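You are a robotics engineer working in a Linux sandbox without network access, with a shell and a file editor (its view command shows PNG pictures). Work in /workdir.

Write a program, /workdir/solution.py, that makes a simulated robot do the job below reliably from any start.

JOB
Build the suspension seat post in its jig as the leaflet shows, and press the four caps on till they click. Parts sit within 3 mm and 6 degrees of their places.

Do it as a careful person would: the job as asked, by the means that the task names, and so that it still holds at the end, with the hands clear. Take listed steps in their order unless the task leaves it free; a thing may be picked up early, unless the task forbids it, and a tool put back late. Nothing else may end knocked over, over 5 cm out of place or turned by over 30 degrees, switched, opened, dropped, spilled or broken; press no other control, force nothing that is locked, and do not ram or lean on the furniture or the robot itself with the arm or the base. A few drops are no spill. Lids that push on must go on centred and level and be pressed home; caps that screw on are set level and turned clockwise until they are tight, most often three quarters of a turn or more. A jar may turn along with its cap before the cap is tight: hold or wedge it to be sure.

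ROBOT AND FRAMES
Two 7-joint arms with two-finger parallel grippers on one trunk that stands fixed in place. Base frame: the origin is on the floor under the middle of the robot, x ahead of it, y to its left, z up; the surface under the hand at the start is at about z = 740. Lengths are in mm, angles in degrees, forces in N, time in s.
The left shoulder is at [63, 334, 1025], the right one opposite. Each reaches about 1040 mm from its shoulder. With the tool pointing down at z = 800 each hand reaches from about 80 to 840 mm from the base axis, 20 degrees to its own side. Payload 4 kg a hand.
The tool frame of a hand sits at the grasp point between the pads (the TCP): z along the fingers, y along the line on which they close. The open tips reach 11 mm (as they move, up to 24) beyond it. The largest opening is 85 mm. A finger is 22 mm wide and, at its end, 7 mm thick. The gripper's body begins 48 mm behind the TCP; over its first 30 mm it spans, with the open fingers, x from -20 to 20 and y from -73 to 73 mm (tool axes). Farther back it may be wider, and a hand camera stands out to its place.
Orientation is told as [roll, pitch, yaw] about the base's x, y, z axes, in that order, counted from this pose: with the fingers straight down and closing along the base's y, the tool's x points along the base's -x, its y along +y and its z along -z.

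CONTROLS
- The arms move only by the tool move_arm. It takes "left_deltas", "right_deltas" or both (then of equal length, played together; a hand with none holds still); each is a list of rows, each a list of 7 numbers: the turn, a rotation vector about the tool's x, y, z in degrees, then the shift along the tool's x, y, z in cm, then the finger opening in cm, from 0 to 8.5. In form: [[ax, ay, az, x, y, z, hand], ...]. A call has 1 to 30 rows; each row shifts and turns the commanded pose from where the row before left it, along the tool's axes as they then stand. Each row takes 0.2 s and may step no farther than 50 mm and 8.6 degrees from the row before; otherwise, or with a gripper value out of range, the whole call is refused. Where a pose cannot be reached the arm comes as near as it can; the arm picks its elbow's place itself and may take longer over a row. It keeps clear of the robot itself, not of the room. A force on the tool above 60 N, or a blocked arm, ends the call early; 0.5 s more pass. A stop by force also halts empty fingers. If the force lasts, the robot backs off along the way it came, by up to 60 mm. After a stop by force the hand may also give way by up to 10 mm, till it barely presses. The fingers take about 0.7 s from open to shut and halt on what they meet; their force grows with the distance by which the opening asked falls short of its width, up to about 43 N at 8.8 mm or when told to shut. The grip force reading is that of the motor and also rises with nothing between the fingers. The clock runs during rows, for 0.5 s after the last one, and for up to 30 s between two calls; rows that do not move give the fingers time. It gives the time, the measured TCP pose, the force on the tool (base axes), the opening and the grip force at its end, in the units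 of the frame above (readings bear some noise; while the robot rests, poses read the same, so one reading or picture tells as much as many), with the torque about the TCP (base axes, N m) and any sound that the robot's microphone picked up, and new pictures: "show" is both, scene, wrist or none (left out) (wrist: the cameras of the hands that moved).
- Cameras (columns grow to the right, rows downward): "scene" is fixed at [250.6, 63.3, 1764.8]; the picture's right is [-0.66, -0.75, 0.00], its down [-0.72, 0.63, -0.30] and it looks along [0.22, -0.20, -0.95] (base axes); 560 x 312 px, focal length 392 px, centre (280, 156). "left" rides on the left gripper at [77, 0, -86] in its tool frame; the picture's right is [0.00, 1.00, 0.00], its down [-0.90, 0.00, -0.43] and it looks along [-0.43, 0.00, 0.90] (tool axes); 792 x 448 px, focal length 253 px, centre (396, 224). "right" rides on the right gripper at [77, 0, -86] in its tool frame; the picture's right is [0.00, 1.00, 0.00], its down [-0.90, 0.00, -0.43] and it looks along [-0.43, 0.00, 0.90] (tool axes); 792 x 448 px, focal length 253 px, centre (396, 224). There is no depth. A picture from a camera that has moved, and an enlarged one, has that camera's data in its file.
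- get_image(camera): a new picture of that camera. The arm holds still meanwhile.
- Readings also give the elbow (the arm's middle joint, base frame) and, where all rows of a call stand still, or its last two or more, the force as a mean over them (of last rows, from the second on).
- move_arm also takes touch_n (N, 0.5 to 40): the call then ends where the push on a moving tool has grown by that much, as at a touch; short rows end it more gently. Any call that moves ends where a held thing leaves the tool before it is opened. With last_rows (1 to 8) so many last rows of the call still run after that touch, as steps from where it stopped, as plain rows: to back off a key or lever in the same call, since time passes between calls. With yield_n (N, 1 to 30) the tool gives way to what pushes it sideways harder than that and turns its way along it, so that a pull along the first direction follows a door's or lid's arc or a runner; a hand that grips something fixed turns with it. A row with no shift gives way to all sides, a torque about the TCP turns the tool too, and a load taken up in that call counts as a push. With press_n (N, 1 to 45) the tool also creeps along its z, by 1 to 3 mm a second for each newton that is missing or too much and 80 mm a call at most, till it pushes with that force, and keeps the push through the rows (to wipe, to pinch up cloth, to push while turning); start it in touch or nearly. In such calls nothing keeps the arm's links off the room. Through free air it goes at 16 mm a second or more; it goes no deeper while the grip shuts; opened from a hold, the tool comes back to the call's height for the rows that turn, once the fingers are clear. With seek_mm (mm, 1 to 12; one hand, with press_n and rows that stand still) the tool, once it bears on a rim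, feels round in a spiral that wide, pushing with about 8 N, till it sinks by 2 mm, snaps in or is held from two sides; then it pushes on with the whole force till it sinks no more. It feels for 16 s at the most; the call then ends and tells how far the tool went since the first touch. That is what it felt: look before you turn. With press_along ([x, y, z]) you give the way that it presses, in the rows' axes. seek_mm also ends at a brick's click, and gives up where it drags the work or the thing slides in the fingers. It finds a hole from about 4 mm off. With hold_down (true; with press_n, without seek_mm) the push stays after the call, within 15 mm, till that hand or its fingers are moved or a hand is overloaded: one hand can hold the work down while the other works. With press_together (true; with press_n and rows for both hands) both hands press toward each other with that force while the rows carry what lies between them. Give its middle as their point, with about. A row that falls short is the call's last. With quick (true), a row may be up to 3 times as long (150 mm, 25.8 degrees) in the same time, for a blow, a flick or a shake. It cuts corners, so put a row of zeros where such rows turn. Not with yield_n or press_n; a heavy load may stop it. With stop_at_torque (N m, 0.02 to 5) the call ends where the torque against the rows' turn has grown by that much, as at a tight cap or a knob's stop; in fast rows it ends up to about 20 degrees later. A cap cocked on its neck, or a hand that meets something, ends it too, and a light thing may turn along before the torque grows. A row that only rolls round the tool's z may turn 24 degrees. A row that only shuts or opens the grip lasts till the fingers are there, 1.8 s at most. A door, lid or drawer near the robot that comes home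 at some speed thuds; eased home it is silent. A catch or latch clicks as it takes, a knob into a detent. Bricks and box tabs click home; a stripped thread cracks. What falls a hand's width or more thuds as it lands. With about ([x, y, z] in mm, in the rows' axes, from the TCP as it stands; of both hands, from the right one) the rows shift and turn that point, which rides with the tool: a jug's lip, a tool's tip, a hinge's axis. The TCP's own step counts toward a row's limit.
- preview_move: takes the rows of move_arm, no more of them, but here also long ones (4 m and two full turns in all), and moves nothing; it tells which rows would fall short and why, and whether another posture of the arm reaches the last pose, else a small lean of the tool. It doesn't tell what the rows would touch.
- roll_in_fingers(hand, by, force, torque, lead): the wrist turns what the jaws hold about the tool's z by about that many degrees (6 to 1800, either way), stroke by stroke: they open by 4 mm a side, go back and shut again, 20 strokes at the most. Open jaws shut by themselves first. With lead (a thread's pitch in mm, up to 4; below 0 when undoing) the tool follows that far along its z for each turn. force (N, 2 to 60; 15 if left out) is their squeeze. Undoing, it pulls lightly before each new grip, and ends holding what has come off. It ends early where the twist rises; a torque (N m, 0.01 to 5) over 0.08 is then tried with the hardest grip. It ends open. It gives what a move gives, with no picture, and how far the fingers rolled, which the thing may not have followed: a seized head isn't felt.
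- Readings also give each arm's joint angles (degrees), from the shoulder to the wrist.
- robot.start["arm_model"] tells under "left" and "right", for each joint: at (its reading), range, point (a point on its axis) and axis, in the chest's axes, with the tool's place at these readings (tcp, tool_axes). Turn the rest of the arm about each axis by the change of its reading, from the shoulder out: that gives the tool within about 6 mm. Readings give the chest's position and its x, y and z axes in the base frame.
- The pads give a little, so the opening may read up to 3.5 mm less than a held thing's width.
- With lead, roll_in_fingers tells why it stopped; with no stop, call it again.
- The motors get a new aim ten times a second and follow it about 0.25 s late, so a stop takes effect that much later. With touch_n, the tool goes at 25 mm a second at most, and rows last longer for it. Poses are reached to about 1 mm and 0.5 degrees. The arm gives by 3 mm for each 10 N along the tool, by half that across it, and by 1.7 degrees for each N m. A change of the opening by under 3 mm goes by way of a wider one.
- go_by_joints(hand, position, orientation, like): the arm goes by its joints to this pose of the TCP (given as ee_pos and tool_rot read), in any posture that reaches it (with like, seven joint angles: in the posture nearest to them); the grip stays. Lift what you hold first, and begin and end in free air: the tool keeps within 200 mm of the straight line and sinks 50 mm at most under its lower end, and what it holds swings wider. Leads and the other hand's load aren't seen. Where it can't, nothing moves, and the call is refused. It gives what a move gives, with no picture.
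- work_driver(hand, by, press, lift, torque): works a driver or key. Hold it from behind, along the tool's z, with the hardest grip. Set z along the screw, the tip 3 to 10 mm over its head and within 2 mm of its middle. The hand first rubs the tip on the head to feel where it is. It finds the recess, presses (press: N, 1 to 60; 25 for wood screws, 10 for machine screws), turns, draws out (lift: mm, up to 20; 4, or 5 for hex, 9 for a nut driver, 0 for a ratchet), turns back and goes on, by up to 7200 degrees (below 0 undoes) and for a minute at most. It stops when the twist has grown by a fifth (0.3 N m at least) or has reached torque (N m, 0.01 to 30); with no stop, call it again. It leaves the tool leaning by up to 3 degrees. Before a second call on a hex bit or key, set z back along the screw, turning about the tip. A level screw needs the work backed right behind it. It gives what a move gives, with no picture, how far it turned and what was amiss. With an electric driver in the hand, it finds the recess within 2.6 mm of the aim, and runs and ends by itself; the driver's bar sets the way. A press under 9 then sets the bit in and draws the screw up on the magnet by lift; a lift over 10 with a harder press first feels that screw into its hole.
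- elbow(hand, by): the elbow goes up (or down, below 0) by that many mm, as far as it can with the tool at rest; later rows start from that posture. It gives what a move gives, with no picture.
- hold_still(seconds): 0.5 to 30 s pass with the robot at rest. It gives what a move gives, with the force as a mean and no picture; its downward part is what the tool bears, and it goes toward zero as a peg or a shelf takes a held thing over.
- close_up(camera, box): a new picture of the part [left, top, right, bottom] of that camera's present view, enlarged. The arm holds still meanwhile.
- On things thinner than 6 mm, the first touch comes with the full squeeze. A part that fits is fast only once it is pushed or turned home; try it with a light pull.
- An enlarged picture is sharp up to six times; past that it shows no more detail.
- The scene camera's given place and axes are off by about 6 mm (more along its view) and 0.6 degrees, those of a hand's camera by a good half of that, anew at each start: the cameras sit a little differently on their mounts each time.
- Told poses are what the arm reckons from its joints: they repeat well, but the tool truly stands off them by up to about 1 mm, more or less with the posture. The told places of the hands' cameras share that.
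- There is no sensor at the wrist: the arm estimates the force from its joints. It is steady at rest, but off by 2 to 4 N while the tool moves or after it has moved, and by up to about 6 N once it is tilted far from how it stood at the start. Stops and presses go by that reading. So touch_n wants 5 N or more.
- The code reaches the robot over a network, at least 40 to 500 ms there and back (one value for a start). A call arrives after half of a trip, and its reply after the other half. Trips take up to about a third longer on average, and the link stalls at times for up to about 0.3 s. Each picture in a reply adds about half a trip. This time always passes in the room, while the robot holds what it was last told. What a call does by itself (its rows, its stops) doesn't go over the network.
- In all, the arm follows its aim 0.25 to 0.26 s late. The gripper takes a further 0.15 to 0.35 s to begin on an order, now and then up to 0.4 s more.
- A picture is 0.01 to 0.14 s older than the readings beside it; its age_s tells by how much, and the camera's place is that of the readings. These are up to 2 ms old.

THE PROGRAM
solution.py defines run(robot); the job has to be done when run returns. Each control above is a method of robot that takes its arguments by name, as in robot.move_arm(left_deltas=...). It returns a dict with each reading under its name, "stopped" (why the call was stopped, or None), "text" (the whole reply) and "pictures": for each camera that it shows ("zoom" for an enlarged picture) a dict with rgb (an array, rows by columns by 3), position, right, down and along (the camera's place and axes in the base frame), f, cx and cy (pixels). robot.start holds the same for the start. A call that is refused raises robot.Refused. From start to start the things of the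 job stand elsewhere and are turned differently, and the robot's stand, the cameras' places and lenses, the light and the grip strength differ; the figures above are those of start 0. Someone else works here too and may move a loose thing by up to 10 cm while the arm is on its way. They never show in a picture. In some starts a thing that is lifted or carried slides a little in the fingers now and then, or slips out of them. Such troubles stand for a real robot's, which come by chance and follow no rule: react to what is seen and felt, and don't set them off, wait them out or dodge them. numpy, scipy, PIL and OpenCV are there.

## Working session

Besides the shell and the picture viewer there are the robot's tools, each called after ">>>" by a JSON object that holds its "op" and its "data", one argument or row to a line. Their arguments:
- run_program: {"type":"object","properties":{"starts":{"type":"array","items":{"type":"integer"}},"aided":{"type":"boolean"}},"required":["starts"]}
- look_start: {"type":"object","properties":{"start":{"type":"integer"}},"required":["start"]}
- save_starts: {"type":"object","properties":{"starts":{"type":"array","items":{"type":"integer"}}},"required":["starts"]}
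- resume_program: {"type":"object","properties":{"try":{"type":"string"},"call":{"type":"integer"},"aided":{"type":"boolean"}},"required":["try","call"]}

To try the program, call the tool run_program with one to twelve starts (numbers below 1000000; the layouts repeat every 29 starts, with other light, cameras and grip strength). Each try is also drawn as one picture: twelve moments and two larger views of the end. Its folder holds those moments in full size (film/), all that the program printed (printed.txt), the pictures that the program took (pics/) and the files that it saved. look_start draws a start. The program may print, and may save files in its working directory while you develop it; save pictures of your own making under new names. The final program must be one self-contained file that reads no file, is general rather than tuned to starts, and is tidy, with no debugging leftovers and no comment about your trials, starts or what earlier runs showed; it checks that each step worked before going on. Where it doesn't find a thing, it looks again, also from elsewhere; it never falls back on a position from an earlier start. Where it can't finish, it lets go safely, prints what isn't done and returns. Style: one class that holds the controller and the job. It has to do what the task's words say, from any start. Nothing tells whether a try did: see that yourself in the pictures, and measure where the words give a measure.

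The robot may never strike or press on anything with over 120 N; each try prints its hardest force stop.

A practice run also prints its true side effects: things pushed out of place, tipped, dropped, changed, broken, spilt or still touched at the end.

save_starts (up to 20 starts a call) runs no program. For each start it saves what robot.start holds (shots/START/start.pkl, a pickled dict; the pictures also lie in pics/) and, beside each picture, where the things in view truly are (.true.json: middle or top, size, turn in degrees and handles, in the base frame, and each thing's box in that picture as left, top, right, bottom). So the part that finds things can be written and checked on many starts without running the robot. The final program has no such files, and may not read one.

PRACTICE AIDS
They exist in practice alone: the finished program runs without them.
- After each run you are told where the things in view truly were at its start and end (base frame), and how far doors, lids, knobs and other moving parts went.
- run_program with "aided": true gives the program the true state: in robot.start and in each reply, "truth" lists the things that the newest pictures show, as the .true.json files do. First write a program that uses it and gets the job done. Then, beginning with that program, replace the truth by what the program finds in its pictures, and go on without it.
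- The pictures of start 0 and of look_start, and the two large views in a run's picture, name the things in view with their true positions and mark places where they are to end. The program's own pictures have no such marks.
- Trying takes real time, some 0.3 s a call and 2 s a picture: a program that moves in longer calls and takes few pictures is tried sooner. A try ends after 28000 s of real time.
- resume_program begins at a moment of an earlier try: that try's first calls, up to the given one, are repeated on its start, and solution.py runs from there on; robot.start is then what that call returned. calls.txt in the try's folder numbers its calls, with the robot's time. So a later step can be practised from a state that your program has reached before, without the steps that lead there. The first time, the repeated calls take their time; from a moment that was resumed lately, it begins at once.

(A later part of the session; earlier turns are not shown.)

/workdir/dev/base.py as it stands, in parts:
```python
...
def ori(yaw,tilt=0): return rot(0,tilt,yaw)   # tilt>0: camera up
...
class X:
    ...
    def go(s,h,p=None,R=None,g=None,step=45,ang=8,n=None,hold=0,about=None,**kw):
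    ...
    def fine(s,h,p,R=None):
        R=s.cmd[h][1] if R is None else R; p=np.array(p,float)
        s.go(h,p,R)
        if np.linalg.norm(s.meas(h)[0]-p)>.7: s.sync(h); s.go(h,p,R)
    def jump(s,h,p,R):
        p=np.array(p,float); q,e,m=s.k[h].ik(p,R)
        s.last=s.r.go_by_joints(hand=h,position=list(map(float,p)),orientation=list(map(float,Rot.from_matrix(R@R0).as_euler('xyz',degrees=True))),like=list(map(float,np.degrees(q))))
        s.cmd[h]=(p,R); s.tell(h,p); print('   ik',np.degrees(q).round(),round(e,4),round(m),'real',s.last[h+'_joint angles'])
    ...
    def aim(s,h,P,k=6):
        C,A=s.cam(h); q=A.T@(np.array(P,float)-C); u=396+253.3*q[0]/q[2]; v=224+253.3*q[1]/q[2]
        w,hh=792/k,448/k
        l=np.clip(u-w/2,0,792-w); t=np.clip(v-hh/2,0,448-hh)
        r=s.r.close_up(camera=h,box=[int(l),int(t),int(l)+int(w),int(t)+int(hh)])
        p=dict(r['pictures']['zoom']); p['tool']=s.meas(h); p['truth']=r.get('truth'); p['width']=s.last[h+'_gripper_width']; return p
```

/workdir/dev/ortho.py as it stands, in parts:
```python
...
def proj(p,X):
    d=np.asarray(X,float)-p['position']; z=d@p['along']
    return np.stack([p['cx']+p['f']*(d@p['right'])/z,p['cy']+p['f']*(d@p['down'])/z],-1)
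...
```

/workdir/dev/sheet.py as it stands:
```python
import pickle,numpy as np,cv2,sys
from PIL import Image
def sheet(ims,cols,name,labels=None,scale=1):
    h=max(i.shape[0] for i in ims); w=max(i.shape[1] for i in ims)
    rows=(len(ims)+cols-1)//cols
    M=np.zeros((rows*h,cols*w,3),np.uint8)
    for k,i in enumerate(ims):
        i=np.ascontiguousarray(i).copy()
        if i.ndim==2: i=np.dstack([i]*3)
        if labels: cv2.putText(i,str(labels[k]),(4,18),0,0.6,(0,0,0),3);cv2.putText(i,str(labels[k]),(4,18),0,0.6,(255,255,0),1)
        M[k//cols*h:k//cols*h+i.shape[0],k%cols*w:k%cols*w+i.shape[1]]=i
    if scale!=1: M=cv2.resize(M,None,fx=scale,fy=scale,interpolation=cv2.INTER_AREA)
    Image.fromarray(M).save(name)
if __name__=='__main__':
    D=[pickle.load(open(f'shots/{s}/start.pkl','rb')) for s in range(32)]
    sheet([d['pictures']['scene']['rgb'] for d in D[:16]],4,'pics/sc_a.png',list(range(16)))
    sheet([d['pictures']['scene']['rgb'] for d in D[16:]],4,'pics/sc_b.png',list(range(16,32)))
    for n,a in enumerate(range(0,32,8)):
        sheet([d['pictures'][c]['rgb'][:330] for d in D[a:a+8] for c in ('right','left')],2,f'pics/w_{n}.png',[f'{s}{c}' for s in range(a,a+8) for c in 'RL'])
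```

>>> {"op": "run_program", "data": {
  "starts": [4],
  "aided": true
}}

```text
start 4: the program ran to its end; ended at 56 s after 32 calls; force stops 0; side effects: none; picture: runs/008_start4/film.png
truly, at the start (base frame, mm): pivot pin middle [234.0, 153.0, 745.0], turned -145.0 degrees; red link middle [435.0, -225.0, 763.0], turned -90.0 degrees; pivot pin middle [495.0, -150.0, 777.0], turned -49.0 degrees; red link middle [480.0, -225.0, 763.0], turned -90.0 degrees; pivot pin middle [622.0, -192.0, 765.0], turned 95.0 degrees; red link middle [525.0, -225.0, 763.0], turned -90.0 degrees; pivot pin middle [318.0, -265.0, 777.0], turned -35.0 degrees; red link middle [570.0, -225.0, 763.0], turned -90.0 degrees; seat post middle [530.0, 125.0, 773.0], turned -90.0 degrees; saddle cradle middle [530.0, -90.0, 773.0], turned 90.0 degrees; rubber damper middle [501.0, 375.0, 758.0], turned -51.0 degrees; pin cap middle [302.0, 410.0, 749.0], turned 19.0 degrees; pin cap middle [296.0, 280.0, 758.0], turned -153.0 degrees; pin cap middle [446.0, 377.0, 746.0], turned 130.0 degrees; pin cap middle [435.0, 317.0, 758.0], turned -7.0 degrees; post jig middle [380.0, 68.0, 768.0], turned -90.0 degrees
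truly, at the end (base frame, mm): pivot pin middle [234.0, 153.0, 745.0], turned -145.0 degrees; red link middle [435.0, -225.0, 763.0], turned -90.0 degrees; pivot pin middle [495.0, -150.0, 777.0], turned -49.0 degrees; red link middle [480.0, -225.0, 763.0], turned -90.0 degrees; pivot pin middle [622.0, -192.0, 765.0], turned 95.0 degrees; red link middle [525.0, -225.0, 763.0], turned -90.0 degrees; pivot pin middle [318.0, -265.0, 777.0], turned -35.0 degrees; red link middle [570.0, -225.0, 763.0], turned -90.0 degrees; seat post middle [530.0, 125.0, 773.0], turned -90.0 degrees; saddle cradle middle [530.0, -90.0, 773.0], turned 90.0 degrees; rubber damper middle [501.0, 375.0, 758.0], turned -51.0 degrees; pin cap middle [302.0, 410.0, 749.0], turned 19.0 degrees; pin cap middle [296.0, 280.0, 758.0], turned -153.0 degrees; pin cap middle [446.0, 377.0, 746.0], turned 130.0 degrees; pin cap middle [435.0, 317.0, 758.0], turned -7.0 degrees; post jig middle [380.0, 68.0, 768.0], turned -90.0 degrees
0.1, 880.5] [-0.1, 0.0, 179.9] F [0.3, 0.0, -1.0] w 40.3 0.1  
r t 26.4 want [ 450. -120.  880.] got [449.6, -120.1, 880.5] [-0.1, 0.0, 179.9] F [0.6, -0.6, -1.0] w 20.3 0.1  
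l t 34.0 want [ 400.  400. 1000.] got [399.8, 399.5, 999.9] [0.1, 0.0, 90.1] F [-0.2, 1.6, -0.4] w 85.3 0.0  
   ik [-12.   8.  -0. 106.   0.  65. 102.] 0.0 39 real [-12.8, 8.5, -1.2, 106.3, 0.3, 65.4, 101.4]
r t 35.8 want [380.  80. 830.] got [380.0, 80.4, 829.6] [0.1, -0.1, -159.9] F [1.2, -0.1, -1.6] w 20.3 0.1  
   ik [ 52.  41.   0.  88.   0.  50. -32.] 0.0006 57 real [51.7, 41.5, -0.5, 88.1, 0.5, 50.5, -32.3]
r t 37.6 want [380  80 800] got [380.7, 79.5, 800.3] [-0.3, -25.1, -159.6] F [1.6, -1.3, -1.2] w 17.7 0.0  
r t 39.5 want [380  80 770] got [379.8, 79.9, 792.4] [-0.3, -25.1, -159.6] F [1.1, -1.2, 1.8] w 17.7 0.7 STOP stopped in row 6 (right hand): the force on the tool changed by as muc 
r t 40.2 want [380  80 800] got [379.8, 79.7, 800.0] [-0.3, -25.0, -159.6] F [-0.2, -1.3, 0.5] w 17.7 0.1  
[43.2, 59.8, -5.6, 60.6, -6.4, 82.2, -24.5] [ 45.  60.  -0.  60. -11.  83. -22.]
r t 41.6 want [380  80 800] got [380.4, 80.1, 800.5] [0.0, 0.0, -160.4] F [0.5, -1.1, -0.1] w 17.7 0.1  
r t 43.8 want [380  80 770] got [379.9, 79.9, 789.8] [0.1, -0.1, -160.4] F [0.3, -0.8, 1.3] w 17.7 0.1 STOP stopped in row 8 (right hand): the force on the tool changed by as muc 
r t 44.5 want [380  80 800] got [379.8, 79.9, 800.3] [0.1, 0.0, -160.4] F [0.6, -0.4, -0.6] w 17.7 0.2  
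[51.8, 44.1, -0.1, 89.6, 0.2, 46.3, -32.4] [ 52.  44.   0.  89.   0.  46. -32.]
r t 45.9 want [380  80 800] got [380.6, 79.9, 800.4] [-0.1, 30.0, -159.7] F [0.4, 1.3, 0.5] w 17.7 0.0  
r t 47.9 want [380  80 770] got [380.0, 80.0, 791.9] [0.1, 30.1, -159.6] F [-0.4, -0.8, 0.6] w 17.7 0.2 STOP stopped in row 7 (right hand): the force on the tool changed by as muc 
r t 48.6 want [380  80 800] got [380.2, 80.0, 799.8] [0.1, 30.2, -159.6] F [0.4, -1.0, 0.0] w 17.7 0.1  
[85.4, 41.8, 31.1, 117.0, 11.4, 3.3, -56.1] [  74.   39.   15.  116.   75.   12. -117.]
r t 52.4 want [380  80 800] got [380.0, 80.1, 800.1] [-0.4, 55.0, -160.5] F [-0.9, 0.6, 1.7] w 17.7 0.0  
r t 54.8 want [380  80 770] got [380.4, 80.4, 788.5] [-0.2, 55.0, -160.5] F [-0.1, 0.3, 0.9] w 17.7 0.2 STOP stopped in row 9 (right hand): the force on the tool changed by as muc 
r t 55.6 want [380  80 800] got [379.2, 79.2, 799.6] [-0.3, 55.0, -160.5] F [2.0, 0.1, -0.1] w 17.7 0.1  
[91.9, 52.5, 22.0, 128.6, -49.8, -40.3, -12.8] [ 76.  51.   0. 128. -57. -54.   1.]
```

```bash
cd /workdir; R=$(ls -d runs/* | tail -1); head -c 3000 $R/printed.txt; python3 - <<E
import sys; sys.path.insert(0,'dev')
from sheet import *; from ortho import *
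P=pickle.load(open('$R/shots.pkl','rb'))
K=[k for k in P]
sheet([P[k]['rgb'] for k in K],2,'pics/a.png',K)
E
```

```text
r t 4.8 want [ 450. -120.  880.] got [450.1, -120.2, 880.6] [-0.1, 0.1, -89.9] F [-0.7, -0.3, -0.3] w 85.3 0.1  
   ik [ 28.  29.  -0. 101.   0.  50.  62.] 0.0006 44 real [26.0, 29.0, -2.9, 101.3, 1.6, 49.8, 60.6]
l t 14.2 want [450.  20. 950.] got [449.8, 20.0, 949.7] [0.5, -64.7, -90.5] F [-3.9, 1.6, 0.3] w 85.3 0.0  
   ik [  4.  36.  -0. 117. -82.  65. -29.] 0.0 28 real [2.9, 36.5, -1.9, 117.0, -81.5, 64.6, -29.1]
r t 15.0 want [ 450. -120.  880.] got [450.2, -120.0, 879.6] [-0.1, 0.2, -89.8] F [0.5, -0.2, 0.5] w 85.3 0.0  
r t 15.7 want [ 450. -120.  880.] got [450.2, -120.0, 879.6] [-0.1, 0.2, -89.8] F [0.3, -0.5, 0.6] w 85.3 0.1  
r t 17.2 want [ 450. -120.  880.] got [450.2, -120.0, 879.6] [-0.1, 0.2, -89.8] F [0.6, -0.6, 0.4] w 40.3 0.1  
r t 18.5 want [ 450. -120.  880.] got [450.2, -120.0, 879.6] [-0.1, 0.2, -89.8] F [0.8, -0.5, 0.2] w 20.3 0.0  
r t 21.7 want [ 450. -120.  880.] got [450.0, -120.2, 880.2] [-0.1, 0.0, 179.8] F [-0.3, 0.4, -0.9] w 20.3 0.0  
r t 23.2 want [ 450. -120.  880.] got [449.7, -120.0, 880.5] [-0.1, 0.0, 179.9] F [0.3, -0.3, -0.8] w 85.3 0.1  
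r t 25.1 want [ 450. -120.  880.] got [449.6, -120.1, 880.5] [-0.1, 0.0, 179.9] F [0.3, 0.0, -1.0] w 40.3 0.1  
r t 26.4 want [ 450. -120.  880.] got [449.6, -120.1, 880.5] [-0.1, 0.0, 179.9] F [0.6, -0.6, -1.0] w 20.3 0.1  
l t 34.0 want [ 400.  400. 1000.] got [399.8, 399.5, 999.9] [0.1, 0.0, 90.1] F [-0.2, 1.6, -0.4] w 85.3 0.0  
   ik [-12.   8.  -0. 106.   0.  65. 102.] 0.0 39 real [-12.8, 8.5, -1.2, 106.3, 0.3, 65.4, 101.4]
r t 35.8 want [380.  80. 830.] got [380.0, 80.4, 829.6] [0.1, -0.1, -159.9] F [1.2, -0.1, -1.6] w 20.3 0.1  
   ik [ 52.  41.   0.  88.   0.  50. -32.] 0.0006 57 real [51.7, 41.5, -0.5, 88.1, 0.5, 50.5, -32.3]
r t 37.6 want [380  80 800] got [380.7, 79.5, 800.3] [-0.3, -25.1, -159.6] F [1.6, -1.3, -1.2] w 17.7 0.0  
r t 39.5 want [380  80 770] got [379.8, 79.9, 792.4] [-0.3, -25.1, -159.6] F [1.1, -1.2, 1.8] w 17.7 0.7 STOP stopped in row 6 (right hand): the force on the tool changed by as muc 
r t 40.2 want [380  80 800] got [379.8, 79.7, 800.0] [-0.3, -25.0, -159.6] F [-0.2, -1.3, 0.5] w 17.7 0.1  
[43.2, 59.8, -5.6, 60.6, -6.4, 82.2, -24.5] [ 45.  60.  -0.  60. -11.  83. -22.]
r t 41.6 want [380  80 800] got [380.4, 80.1, 800.5] [0.0, 0.0, -160.4] F [0.5, -1.1, -0.1] w 17.7 0.1  
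r t 43.8 want [380  80 770] got [379.9, 79.9, 789.8] [0.1, -0.1, -160.4] F [0.3, -0.8, 1.3] w 17.7 0.1 STOP stopped in row 8 (right hand): the force on the tool changed by as muc 
r t 44.5 want [380  80 800] got [379.8, 79.9, 800.3] [0.1, 0.0, -160.4] F [0.6, -0.4, -0.6] w 17.7 0.2  
[51.8, 44.1, -0.1, 89.6, 0.2, 46.3, -32.4] [ 52.  44.   0.  89.   0.  46. -32.]
r t 45.9 want [380  80 800] got [380.6, 79.9, 800.4] [-0.1, 30.0, -159.7] F [0.4, 1.3, 0.5] w 17.7 0.0  
r t 47.9 want [380  80 770] got [380.0, 80.0, 791.9] [0.1, 30.1, -159.6] F [-0.4, -0.8, 0.6] w 17.7 0.2 STOP stopped in row 7 (right hand): the force on the tool changed by as muc 
r t 48.6 want [380  80 80
```

View /workdir/pics/a.png

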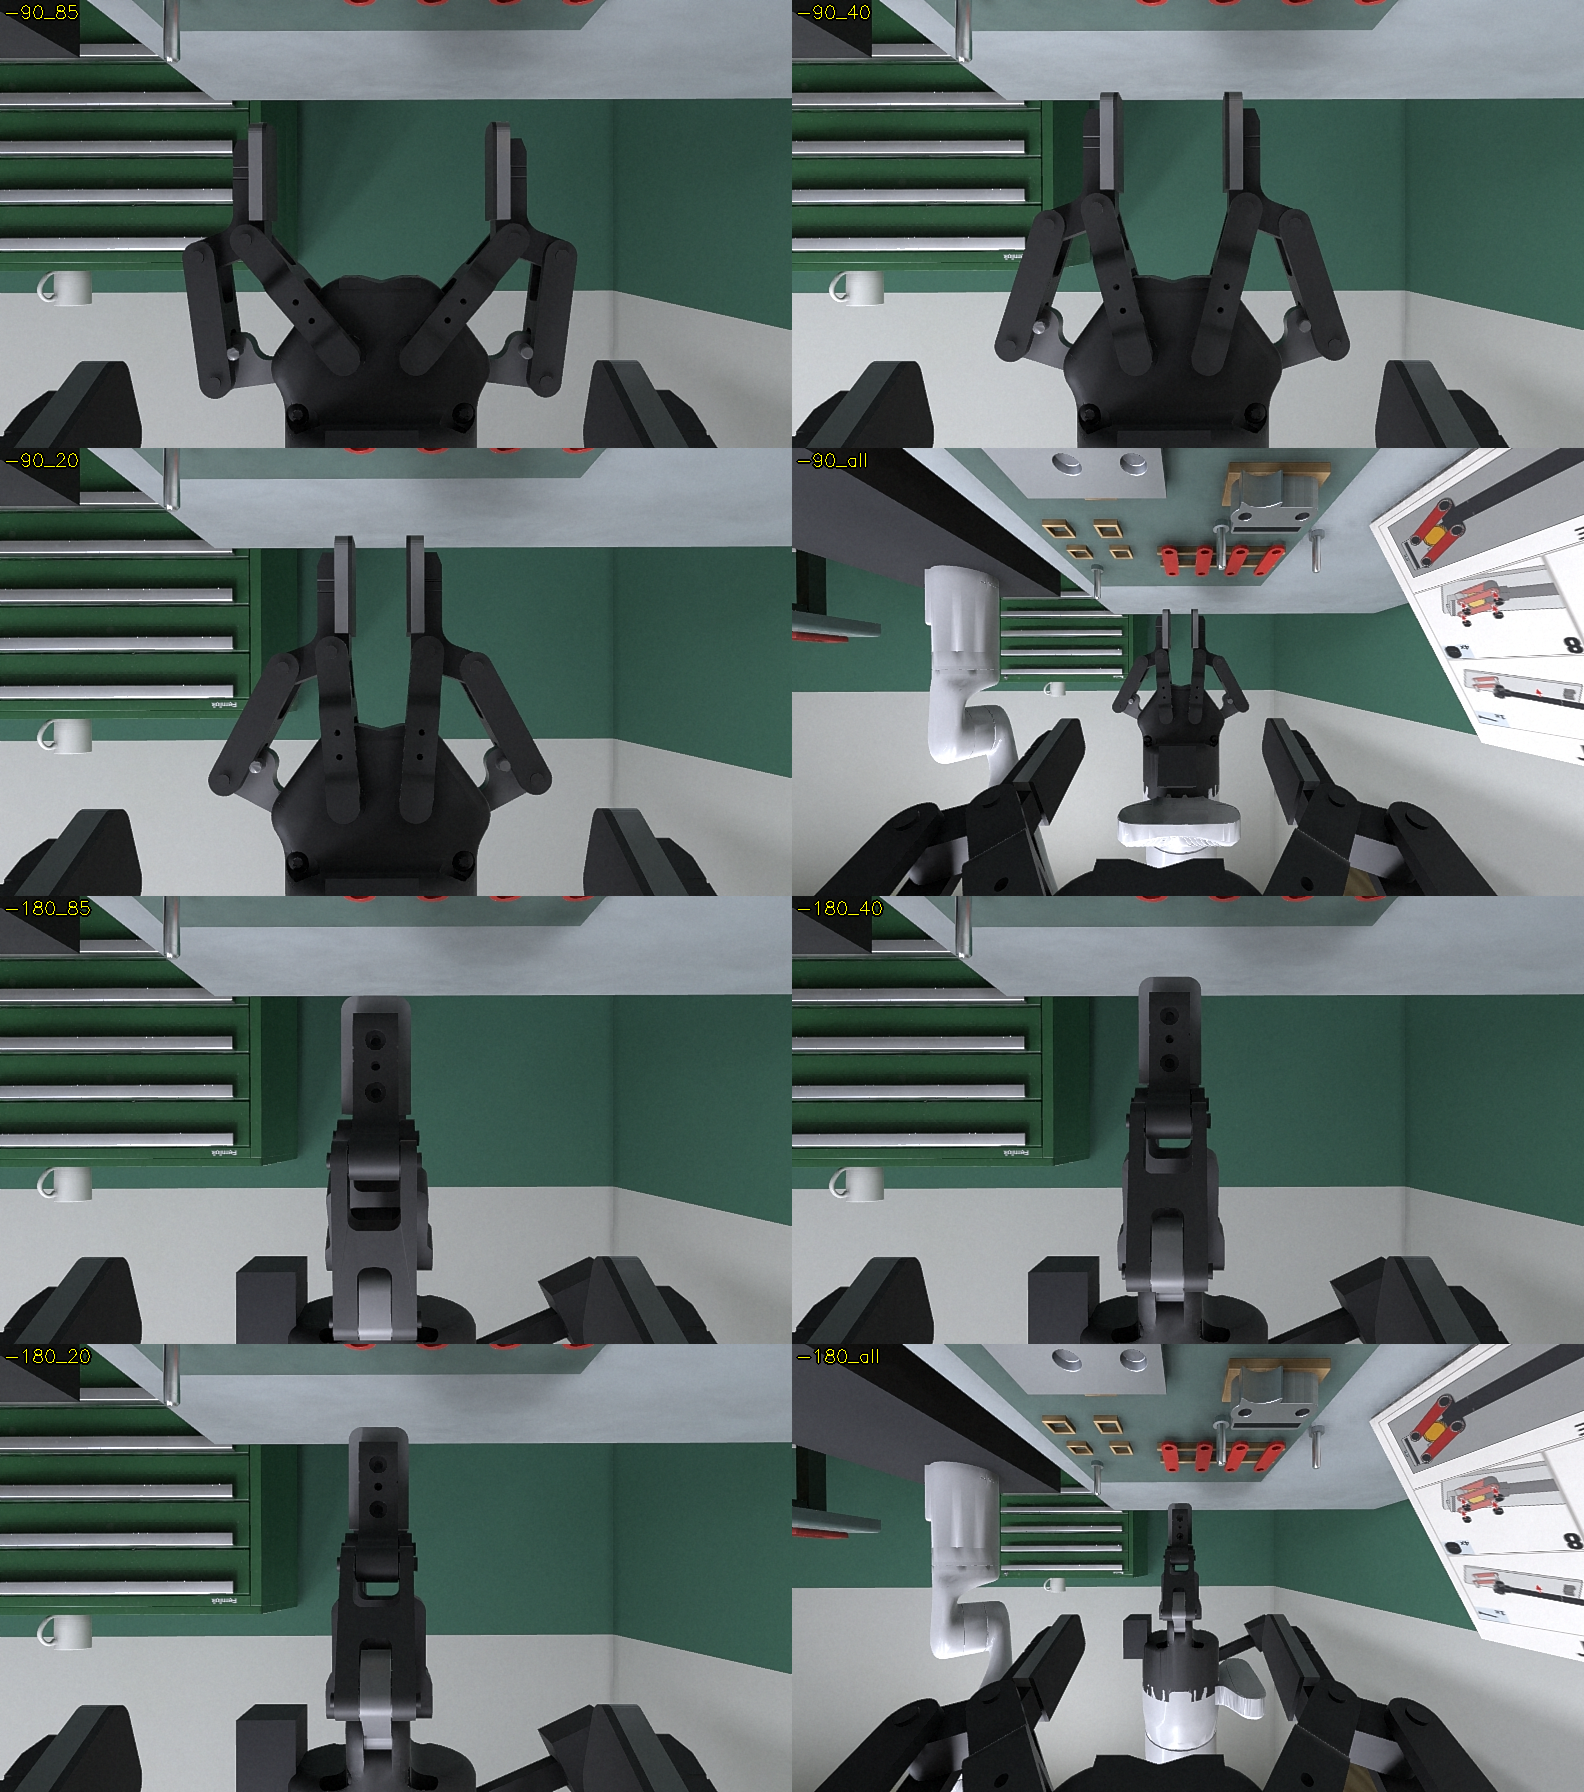

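```bash
cd /workdir; python3 - <<'E'
import sys; sys.path.insert(0,'dev')
from sheet import *; from ortho import *
P=pickle.load(open('runs/008_start4/shots.pkl','rb'))
def tv(k,ax,s=3,zr=(-220,35),ur=(-110,110)):
    p=P[k]; o,R=p['other']
    zs=np.arange(zr[0],zr[1],1/s); us=np.arange(ur[0],ur[1],1/s)
    G=o+zs[:,None,None]*R[:,2]+us[None,:,None]*R[:,ax]
    uv=(proj(p,G)-.5).astype(np.float32); im=cv2.remap(p['rgb'],uv[...,0],uv[...,1],cv2.INTER_CUBIC); im=(255*(im/255.)**.6).astype(np.uint8)
    for z in range(-220,40,10):
        if zr[0]<=z<zr[1]: r=int((z-zr[0])*s); im[r,::5]=(0,255,255); cv2.putText(im,str(z),(0,r),0,.35,(255,255,0))
    for u in range(-110,110,10):
        if ur[0]<=u<ur[1]: r=int((u-ur[0])*s); im[::5,r]=(0,255,255); cv2.putText(im,str(u),(r,10),0,.3,(255,255,0))
    return im
sheet([tv('-90_85',1,4,(-110,35),(-90,90)),tv('-90_20',1,4,(-110,35),(-90,90)),tv('-180_all',0,2.8,(-200,10),(-110,130)),tv('-180_20',0,4,(-110,35),(-90,90))],2,'pics/a.png')
E
```

```text
(no output)
```

View /workdir/pics/a.png

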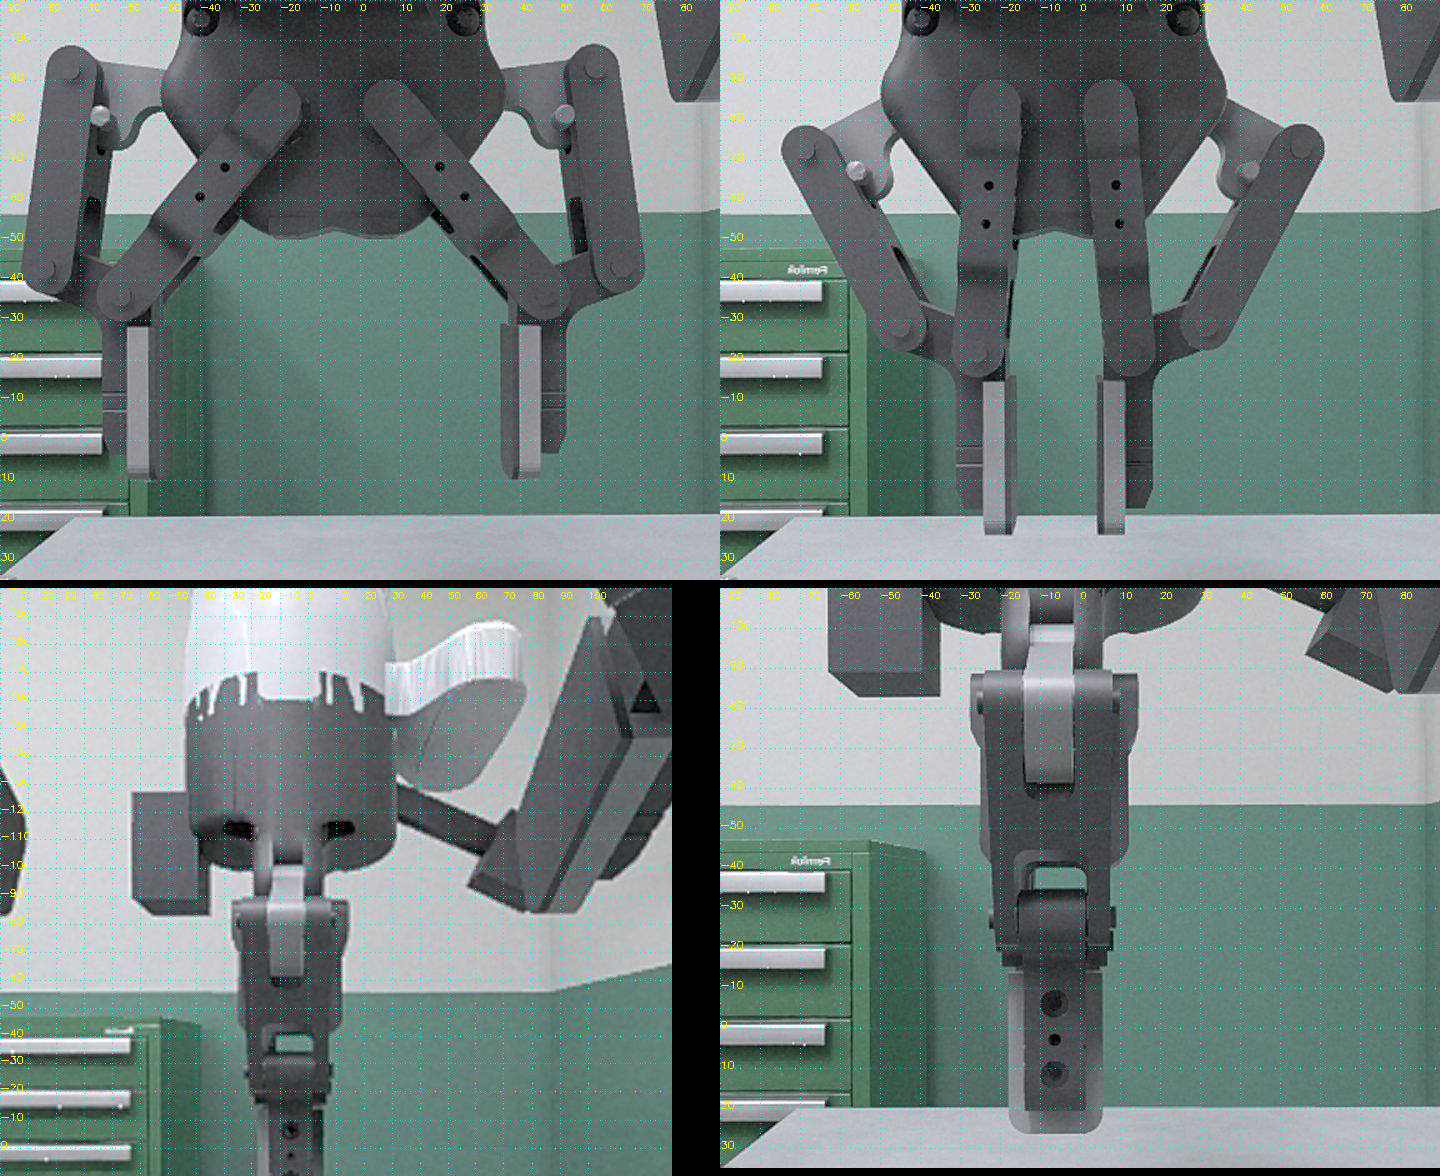

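```bash
cd /workdir; cat > dev/e6.py <<'E'
def run(robot):
    x=X(robot); P={}
    T=robot.start['truth']
    def of(n): return [np.array(t['centre'],float) for t in T if t['name']==n]
    def tr(*names):
        r=x.r.get_image(camera='scene')
        for t in r['truth']:
            if t['name'] in names: print('   T',t['name'],t['centre'],t['yaw'],t['tilt'],t['foot_top_z'])
    def pic(name,h,p,k): P[name]=x.aim(h,p,k); P[name]['name']=name
    B=np.array([440,100,0.])
    H=[B+[-98.8,9.5,766],B+[-50.8,9.5,766],B+[-69.2,-53.9,766],B+[-21.2,-53.9,766]]
    V=lambda *a:np.array(a,float)
    Z=lambda p,z:V(p[0],p[1],z)
    mid=np.mean(H,0)
    x.jump('left',[400,450,950],ori(60))
    h='right'
    x.jump(h,Z(mid,900),ori(-30))
    for i,(yaw,d) in enumerate([(-30,0),(-110,0),(-190,0),(-110,90)]):
        x.go(h,Z(mid,880)-ori(yaw)[:,0]*d,ori(yaw)); pic(f'calR{i}',h,mid,3)
    for i,p in enumerate(of('pivot pin')):
        R=ori(-90); foot=p[2]-25.5+.5
        x.go(h,Z(p,860)-R[:,0]*77,R,30); pic(f'pin{i}_top',h,p,4)
        x.go(h,Z(p,860)); pic(f'pin{i}_pre',h,p,4)
        x.go(h,Z(p,foot+25+24),step=25); x.go(h,g=0)
        x.go(h,Z(p,880)); x.go(h,Z(H[i],880)); x.fine(h,Z(H[i],766+8+49)); pic(f'pin{i}_hand',h,Z(H[i],790),4)
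        x.go(h,Z(H[i],760+49-2),step=3,touch_n=6)
        x.go(h,g=25); x.go(h,Z(H[i],870)); pic(f'pin{i}_after',h,Z(H[i],780),3)
    tr('pivot pin')
    links=sorted(of('red link'),key=lambda p:p[0])
    def link(i,z):
        p=links[i]; t=(H[i%2]+H[i%2+2])/2; R=ori(-90)
        x.go(h,Z(p,870),R,32); pic(f'link{i}_pre',h,p,2.5)
        x.go(h,Z(p,761+24-.5),step=25); x.go(h,g=0)
        x.go(h,Z(p,860)); x.go(h,Z(t,860),ori(-65)); x.fine(h,Z(t,815+24)); pic(f'link{i}_hand',h,Z(t,815),3)
        x.go(h,Z(t,z+24-2),step=4,touch_n=6)
        x.go(h,g=28); x.go(h,Z(t,870)); pic(f'link{i}_after',h,Z(t,790),2.5)
    link(0,766); link(1,766); tr('red link','pivot pin')
    x.go(h,[400,-300,950])
    h='left'; R=ori(90)
    for i,(yaw,d) in enumerate([(10,0),(90,0),(170,0),(90,90)]):
        x.go(h,Z(mid,900)-ori(yaw)[:,0]*d,ori(yaw)); pic(f'calL{i}',h,mid,3)
    p=V(530,109.5+85,773.5); t=Z((H[0]+H[1])/2+[0,85,0],0)
    x.go(h,Z(p,870),R,45); pic('post_pre',h,p-[0,60,0],2)
    x.go(h,Z(p,773.5+24-8),step=25); x.go(h,g=0)
    x.go(h,Z(p,860),step=20); x.last=x.r.hold_still(seconds=1); print(x.last['left_contact_force'],x.last['left_wrist_torque'])
    x.go(h,Z(t,860)); x.fine(h,Z(t,816+12.5+16)); pic('post_hand',h,Z(t-[0,85,0],840),3); pic('post_hand2',h,Z(t-[0,40,0],840),1.5)
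    x.go(h,Z(t,771+12.5+16-2),step=4,touch_n=6)
    x.go(h,g=45); x.go(h,Z(t,880)); pic('post_after',h,Z(t-[0,85,0],790),2.5); tr('seat post','pivot pin')
    x.go(h,[400,450,950])
    h='right'; R=ori(-180)
    hc=V(530,100-83.3,0); off=V(18,-7.3,0); p=hc+off; t=(H[2]+H[3])/2+off
    x.go(h,Z(p,880),R,55); pic('cradle_pre',h,Z(hc,786),3)
    x.go(h,Z(p,786-14+22),step=25); x.go(h,g=0)
    x.go(h,Z(p,865),step=20); x.go(h,Z(t,865)); x.fine(h,Z(t,816+11+22)); pic('cradle_hand',h,Z(t-off,840),3)
    x.go(h,Z(t,771+11+22-2),step=4,touch_n=6)
    x.go(h,g=50); x.go(h,Z(t,880)); pic('cradle_after',h,Z(t-off,796),2.5); tr('saddle cradle','pivot pin')
    x.go(h,[400,-300,950])
    h='left'; R=ori(90); p=of('rubber damper')[0]; t=mid
    x.go(h,Z(p,870),R,55); pic('damper_pre',h,p,3)
    x.go(h,Z(p,p[2]-5+22),step=25); x.go(h,g=0)
    x.go(h,Z(p,860)); x.go(h,Z(t,860)); x.fine(h,Z(t,802+7+22)); pic('damper_hand',h,Z(t,810),3)
    x.go(h,Z(t,771+7+22-2),step=4,touch_n=8)
    x.go(h,g=48); x.go(h,Z(t,880)); pic('damper_after',h,Z(t,796),2.5); tr('rubber damper')
    x.go(h,[400,450,950])
    h='right'; link(2,796); link(3,796); tr('red link')
    x.go(h,[400,-300,950])
    h='left'; R=ori(90)
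    for i,p in enumerate(of('pin cap')):
        foot=p[2]-6
        x.go(h,Z(p,860),R,32); pic(f'cap{i}_pre',h,p,5)
        x.go(h,Z(p,foot+3+24),step=25); x.go(h,g=0)
        x.go(h,Z(p,860)); x.go(h,Z(H[i],860)); x.fine(h,Z(H[i],815+27)); pic(f'cap{i}_hand',h,Z(H[i],815),5)
        x.go(h,Z(H[i],801+27-2),step=2,touch_n=6)
        if i<2:
            x.go(h,hold=6,press_n=25+15*i)
        x.go(h,g=28); x.go(h,Z(H[i],850)); pic(f'cap{i}_mid',h,Z(H[i],808),5)
        x.go(h,g=0); x.go(h,Z(H[i],830),step=2,touch_n=6)
        for f in (15,25,35,45): x.go(h,hold=4,press_n=f)
        x.go(h,Z(H[i],870),g=0); x.go(h,g=50); pic(f'cap{i}_after',h,Z(H[i],808),3)
    tr('pin cap','pivot pin','red link')
    x.go(h,[400,450,950])
    pickle.dump(P,open('shots.pkl','wb'))
E
cat dev/base.py dev/e6.py > solution.py
```

```text
(no output)
```

>>> {"op": "run_program", "data": {
  "starts": [1],
  "aided": true
}}

```text
start 1: the program ran to its end; ended at 441 s after 270 calls; force stops 0; side effects: none; picture: runs/009_start1/film.png
truly, at the start (base frame, mm): pivot pin middle [348.0, -132.0, 777.0], turned 67.0 degrees; red link middle [435.0, -125.0, 763.0], turned -90.0 degrees; pivot pin middle [487.0, 57.0, 777.0], turned -176.0 degrees; red link middle [480.0, -125.0, 763.0], turned -90.0 degrees; pivot pin middle [295.0, -129.0, 777.0], turned 81.0 degrees; red link middle [525.0, -125.0, 763.0], turned -90.0 degrees; pivot pin middle [363.0, -211.0, 777.0], turned -121.0 degrees; red link middle [570.0, -125.0, 763.0], turned -90.0 degrees; seat post middle [530.0, 225.0, 773.0], turned -90.0 degrees; saddle cradle middle [530.0, 10.0, 773.0], turned 90.0 degrees; rubber damper middle [541.0, 498.0, 752.0], turned 134.0 degrees; pin cap middle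 [406.0, 450.0, 758.0], turned 108.0 degrees; pin cap middle [293.0, 114.0, 758.0], turned -24.0 degrees; pin cap middle [319.0, 508.0, 746.0], turned -140.0 degrees; pin cap middle [586.0, 406.0, 758.0], turned 25.0 degrees; post jig middle [380.0, 168.0, 768.0], turned -90.0 degrees
truly, at the end (base frame, mm): pivot pin middle [346.0, -68.0, 777.0], turned 65.0 degrees; red link middle [357.0, 77.0, 769.0], turned -65.0 degrees; pivot pin middle [390.0, 109.0, 784.0], turned -178.0 degrees; red link middle [405.0, 77.0, 769.0], turned -65.0 degrees; red link middle [358.0, 78.0, 799.0], turned -66.0 degrees; pivot pin middle [420.0, 45.0, 784.0], turned -122.0 degrees; red link middle [406.0, 77.0, 799.0], turned -64.0 degrees; seat post middle [366.0, 224.0, 784.0], turned -90.0 degrees; saddle cradle middle [397.0, 38.0, 784.0], turned 89.0 degrees; rubber damper middle [382.0, 77.0, 783.0], turned 135.0 degrees; pin cap middle [374.0, 119.0, 803.0], turned 111.0 degrees; pin cap middle [294.0, 114.0, 758.0], turned -24.0 degrees; pin cap middle [372.0, 45.0, 808.0], turned -139.0 degrees; pin cap middle [420.0, 45.0, 808.0], turned 25.0 degrees; post jig middle [381.0, 167.0, 768.0], turned -90.0 degrees; yellow cloth middle [676.0, 582.0, 758.0], its own corners [[560.0, 544.0, 741.0], [651.0, 577.0, 741.0], [794.0, 677.0, 741.0], [686.0, 536.0, 795.0]], 21% lying open
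8  46.1 860. ] got [419.6, 47.4, 860.5] [0.2, 0.0, 90.1] F [0.5, -0.9, -0.6] w 18.0 41.0  
l t 412.4 want [418.8  46.1 842. ] got [419.1, 45.6, 842.6] [0.2, -0.1, 90.0] F [1.4, 0.3, 0.7] w 18.0 41.1  
l t 413.5 want [418.8  46.1 842. ] got [418.7, 46.3, 842.1] [0.2, -0.1, 90.1] F [1.6, 0.7, -1.0] w 18.0 40.6  
l t 417.0 want [418.8  46.1 826. ] got [419.3, 46.0, 829.1] [0.0, 0.1, 90.1] F [1.5, -2.0, -0.4] w 18.0 40.7 STOP stopped in row 8 (left hand): the force on the tool changed by as much ['heard: snap']
l t 418.5 want [419.3  46.  829.1] got [418.4, 46.7, 829.3] [0.0, 0.2, 90.1] F [0.5, 0.1, -1.1] w 27.5 0.1  
l t 419.7 want [418.8  46.1 850. ] got [417.9, 46.8, 850.3] [0.0, 0.2, 90.1] F [1.3, 0.2, -1.9] w 27.5 0.1  
l t 422.2 want [418.8  46.1 850. ] got [417.9, 46.8, 850.2] [0.0, 0.1, 90.1] F [1.6, -0.1, -1.7] w 0.0 32.9  
l t 424.9 want [418.8  46.1 830. ] got [418.2, 46.5, 838.9] [0.0, 0.1, 90.1] F [0.7, -0.8, 0.3] w 0.0 30.8 STOP stopped in row 9 (left hand): the force on the tool changed by as much 
l t 426.9 want [418.2  46.5 838.9] got [419.1, 45.8, 838.7] [-0.2, 0.2, 90.1] F [-0.7, 2.8, 14.5] w 0.0 30.3  
l t 428.9 want [419.1  45.8 838.7] got [419.8, 45.2, 838.4] [-0.4, 0.4, 90.1] F [-2.2, 3.6, 23.6] w 0.0 31.2  
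l t 430.9 want [419.8  45.2 838.4] got [420.8, 44.3, 838.4] [-0.7, 0.5, 90.0] F [-3.7, 2.5, 35.2] w 0.0 31.6  
l t 432.9 want [420.8  44.3 838.4] got [420.9, 44.4, 838.3] [-0.8, 0.5, 90.1] F [-4.8, 4.8, 45.0] w 0.0 30.7  
l t 434.2 want [418.8  46.1 870. ] got [416.3, 48.2, 846.5] [-0.1, 0.0, 90.1] F [-0.4, -0.4, -1.1] w 0.0 33.1  
l t 436.0 want [416.3  48.2 846.5] got [416.2, 48.3, 846.3] [0.0, -0.1, 90.1] F [-0.1, 0.2, -1.9] w 50.3 0.1  
   T pivot pin [346.0, -68.0, 777.0] 65.0 0 [752.0, 803.0]
   T red link [357.0, 77.0, 769.0] -65.0 0 [766.0, 771.0]
   T pivot pin [390.0, 109.0, 784.0] -178.0 0 [759.0, 810.0]
   T red link [405.0, 77.0, 769.0] -65.0 0 [766.0, 771.0]
   T pivot pin [372.0, 45.0, 784.0] 80.0 0 [759.0, 810.0]
   T red link [358.0, 78.0, 799.0] -66.0 0 [796.0, 801.0]
   T pivot pin [420.0, 45.0, 784.0] -122.0 0 [759.0, 810.0]
   T red link [406.0, 77.0, 799.0] -64.0 0 [796.0, 801.0]
   T pin cap [374.0, 119.0, 803.0] 111.0 180 [796.0, 809.0]
   T pin cap [294.0, 114.0, 758.0] -24.0 0 [752.0, 765.0]
   T pin cap [372.0, 45.0, 808.0] -139.0 0 [802.0, 815.0]
   T pin cap [420.0, 45.0, 808.0] 25.0 0 [802.0, 815.0]
l t 440.5 want [400 450 950] got [401.9, 450.7, 950.2] [-0.1, 0.0, 90.1] F [0.3, -0.3, -1.4] w 50.3 0.0
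```

```bash
cd /workdir; R=$(ls -d runs/* | tail -1); grep -E "STOP|   T |\['|^\[| w [0-9.]+ [1-9][0-9]" $R/printed.txt | sed -e 's/STOP stopped in row/STOP/; s/hand): the force on the tool changed by as muc//' | cut -c1-190 | awk '/STOP|   T |\[.[a-z]|^\[/{print;next} {if(!s){print};} {s=1} /STOP/{s=0}' | head -150
```

```text
r t 29.5 want [ 348. -132.  801.] got [347.7, -132.3, 801.0] [0.1, 0.0, -90.2] F [-1.1, -0.4, -0.1] w 9.9 40.9  
r t 33.4 want [341.2 109.5 880. ] got [340.9, 101.9, 880.9] [0.1, 0.0, -90.1] F [-0.6, -0.1, 0.4] w 0.0 28.6 STOP 6 (right hand): the held thing left the tool; the comma 
   T pivot pin [346.0, -68.0, 777.0] 65.0 0 [752.0, 803.0]
   T pivot pin [389.0, 110.0, 784.0] -176.0 0 [759.0, 810.0]
   T pivot pin [371.0, 46.0, 784.0] 81.0 0 [759.0, 810.0]
   T pivot pin [419.0, 46.0, 784.0] -121.0 0 [759.0, 810.0]
r t 138.6 want [404.   77.8 788. ] got [403.5, 77.3, 790.0] [-0.1, 0.0, -65.1] F [-0.5, -0.4, 2.8] w 19.7 41.2 STOP 13 (right hand): the force on the tool changed by as mu 
   T pivot pin [346.0, -68.0, 777.0] 65.0 0 [752.0, 803.0]
   T red link [355.0, 78.0, 769.0] -65.0 0 [766.0, 771.0]
   T pivot pin [389.0, 110.0, 784.0] -176.0 0 [759.0, 810.0]
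   T red link [403.0, 78.0, 769.0] -65.0 0 [766.0, 771.0]
   T pivot pin [371.0, 46.0, 784.0] 81.0 0 [759.0, 810.0]
   T red link [525.0, -125.0, 763.0] -90.0 0 [761.0, 766.0]
   T pivot pin [419.0, 46.0, 784.0] -122.0 0 [759.0, 810.0]
   T red link [570.0, -125.0, 763.0] -90.0 0 [761.0, 766.0]
[1.2, -0.4, -3.8] [-0.14, 0.25, -0.15]
   T pivot pin [346.0, -68.0, 777.0] 65.0 0 [752.0, 803.0]
   T pivot pin [389.0, 110.0, 784.0] -177.0 0 [759.0, 810.0]
   T pivot pin [371.0, 46.0, 784.0] 81.0 0 [759.0, 810.0]
   T pivot pin [419.0, 46.0, 784.0] -122.0 0 [759.0, 810.0]
   T seat post [366.0, 225.0, 784.0] -90.0 0 [770.0, 798.0]
r t 206.0 want [412.8  38.8 802. ] got [412.4, 38.6, 805.1] [-0.1, 0.0, -179.9] F [0.5, -0.2, 1.5] w 38.8 40.8 STOP 12 (right hand): the force on the tool changed by as mu 
   T pivot pin [346.0, -68.0, 777.0] 65.0 0 [752.0, 803.0]
   T pivot pin [389.0, 110.0, 784.0] -177.0 0 [759.0, 810.0]
   T pivot pin [371.0, 46.0, 784.0] 81.0 0 [759.0, 810.0]
   T pivot pin [419.0, 46.0, 784.0] -122.0 0 [759.0, 810.0]
   T saddle cradle [394.0, 39.0, 784.0] 90.0 0 [771.0, 796.0]
l t 230.8 want [380.   77.8 798. ] got [380.0, 77.1, 802.1] [0.0, -0.3, 89.7] F [1.1, 0.3, 0.7] w 37.7 41.0 STOP 9 (left h 
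   T rubber damper [380.0, 77.0, 783.0] 134.0 0 [771.0, 796.0]
r t 257.2 want [356.   77.8 818. ] got [356.0, 77.8, 820.1] [0.0, 0.0, -65.1] F [-0.6, 0.3, 3.4] w 19.7 40.8 STOP 6 (right  
   T red link [355.0, 78.0, 769.0] -65.0 0 [766.0, 771.0]
   T red link [403.0, 78.0, 769.0] -65.0 0 [766.0, 771.0]
   T red link [356.0, 78.0, 799.0] -65.0 0 [796.0, 801.0]
   T red link [404.0, 77.0, 799.0] -65.0 0 [796.0, 801.0]
l t 310.4 want [341.2 109.5 830. ] got [340.6, 109.9, 837.8] [0.0, -0.2, 89.8] F [0.9, -0.5, 0.6] w 0.0 30.6 STOP 4 (left h 
l t 329.8 want [293. 114. 860.] got [294.9, 114.8, 815.5] [0.0, 0.1, 90.2] F [0.9, -0.2, -1.7] w 0.0 32.9 STOP 2 (left hand): the held thing left the tool; the comman 
l t 336.8 want [389.2 109.5 826. ] got [389.7, 109.0, 833.4] [-0.1, 0.5, 90.1] F [0.7, -0.5, -0.9] w 0.0 33.4 STOP 7 (left h 
l t 347.3 want [389.2 109.5 830. ] got [388.2, 111.2, 833.5] [-0.4, 0.7, 90.1] F [1.1, -0.9, 0.7] w 0.0 33.4 STOP 3 (left h 
l t 378.9 want [370.8  46.1 826. ] got [372.0, 45.3, 830.6] [0.1, 0.0, 90.1] F [1.0, -0.7, 0.2] w 18.0 41.3 STOP 8 (left h ['heard: snap']
l t 386.9 want [370.8  46.1 830. ] got [370.1, 46.3, 838.9] [0.1, 0.0, 90.1] F [0.2, -0.2, 0.3] w 0.0 31.3 STOP 8 (left h 
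l t 417.0 want [418.8  46.1 826. ] got [419.3, 46.0, 829.1] [0.0, 0.1, 90.1] F [1.5, -2.0, -0.4] w 18.0 40.7 STOP 8 (left h ['heard: snap']
l t 424.9 want [418.8  46.1 830. ] got [418.2, 46.5, 838.9] [0.0, 0.1, 90.1] F [0.7, -0.8, 0.3] w 0.0 30.8 STOP 9 (left h 
   T pivot pin [346.0, -68.0, 777.0] 65.0 0 [752.0, 803.0]
   T red link [357.0, 77.0, 769.0] -65.0 0 [766.0, 771.0]
   T pivot pin [390.0, 109.0, 784.0] -178.0 0 [759.0, 810.0]
   T red link [405.0, 77.0, 769.0] -65.0 0 [766.0, 771.0]
   T pivot pin [372.0, 45.0, 784.0] 80.0 0 [759.0, 810.0]
   T red link [358.0, 78.0, 799.0] -66.0 0 [796.0, 801.0]
   T pivot pin [420.0, 45.0, 784.0] -122.0 0 [759.0, 810.0]
   T red link [406.0, 77.0, 799.0] -64.0 0 [796.0, 801.0]
   T pin cap [374.0, 119.0, 803.0] 111.0 180 [796.0, 809.0]
   T pin cap [294.0, 114.0, 758.0] -24.0 0 [752.0, 765.0]
   T pin cap [372.0, 45.0, 808.0] -139.0 0 [802.0, 815.0]
   T pin cap [420.0, 45.0, 808.0] 25.0 0 [802.0, 815.0]
```

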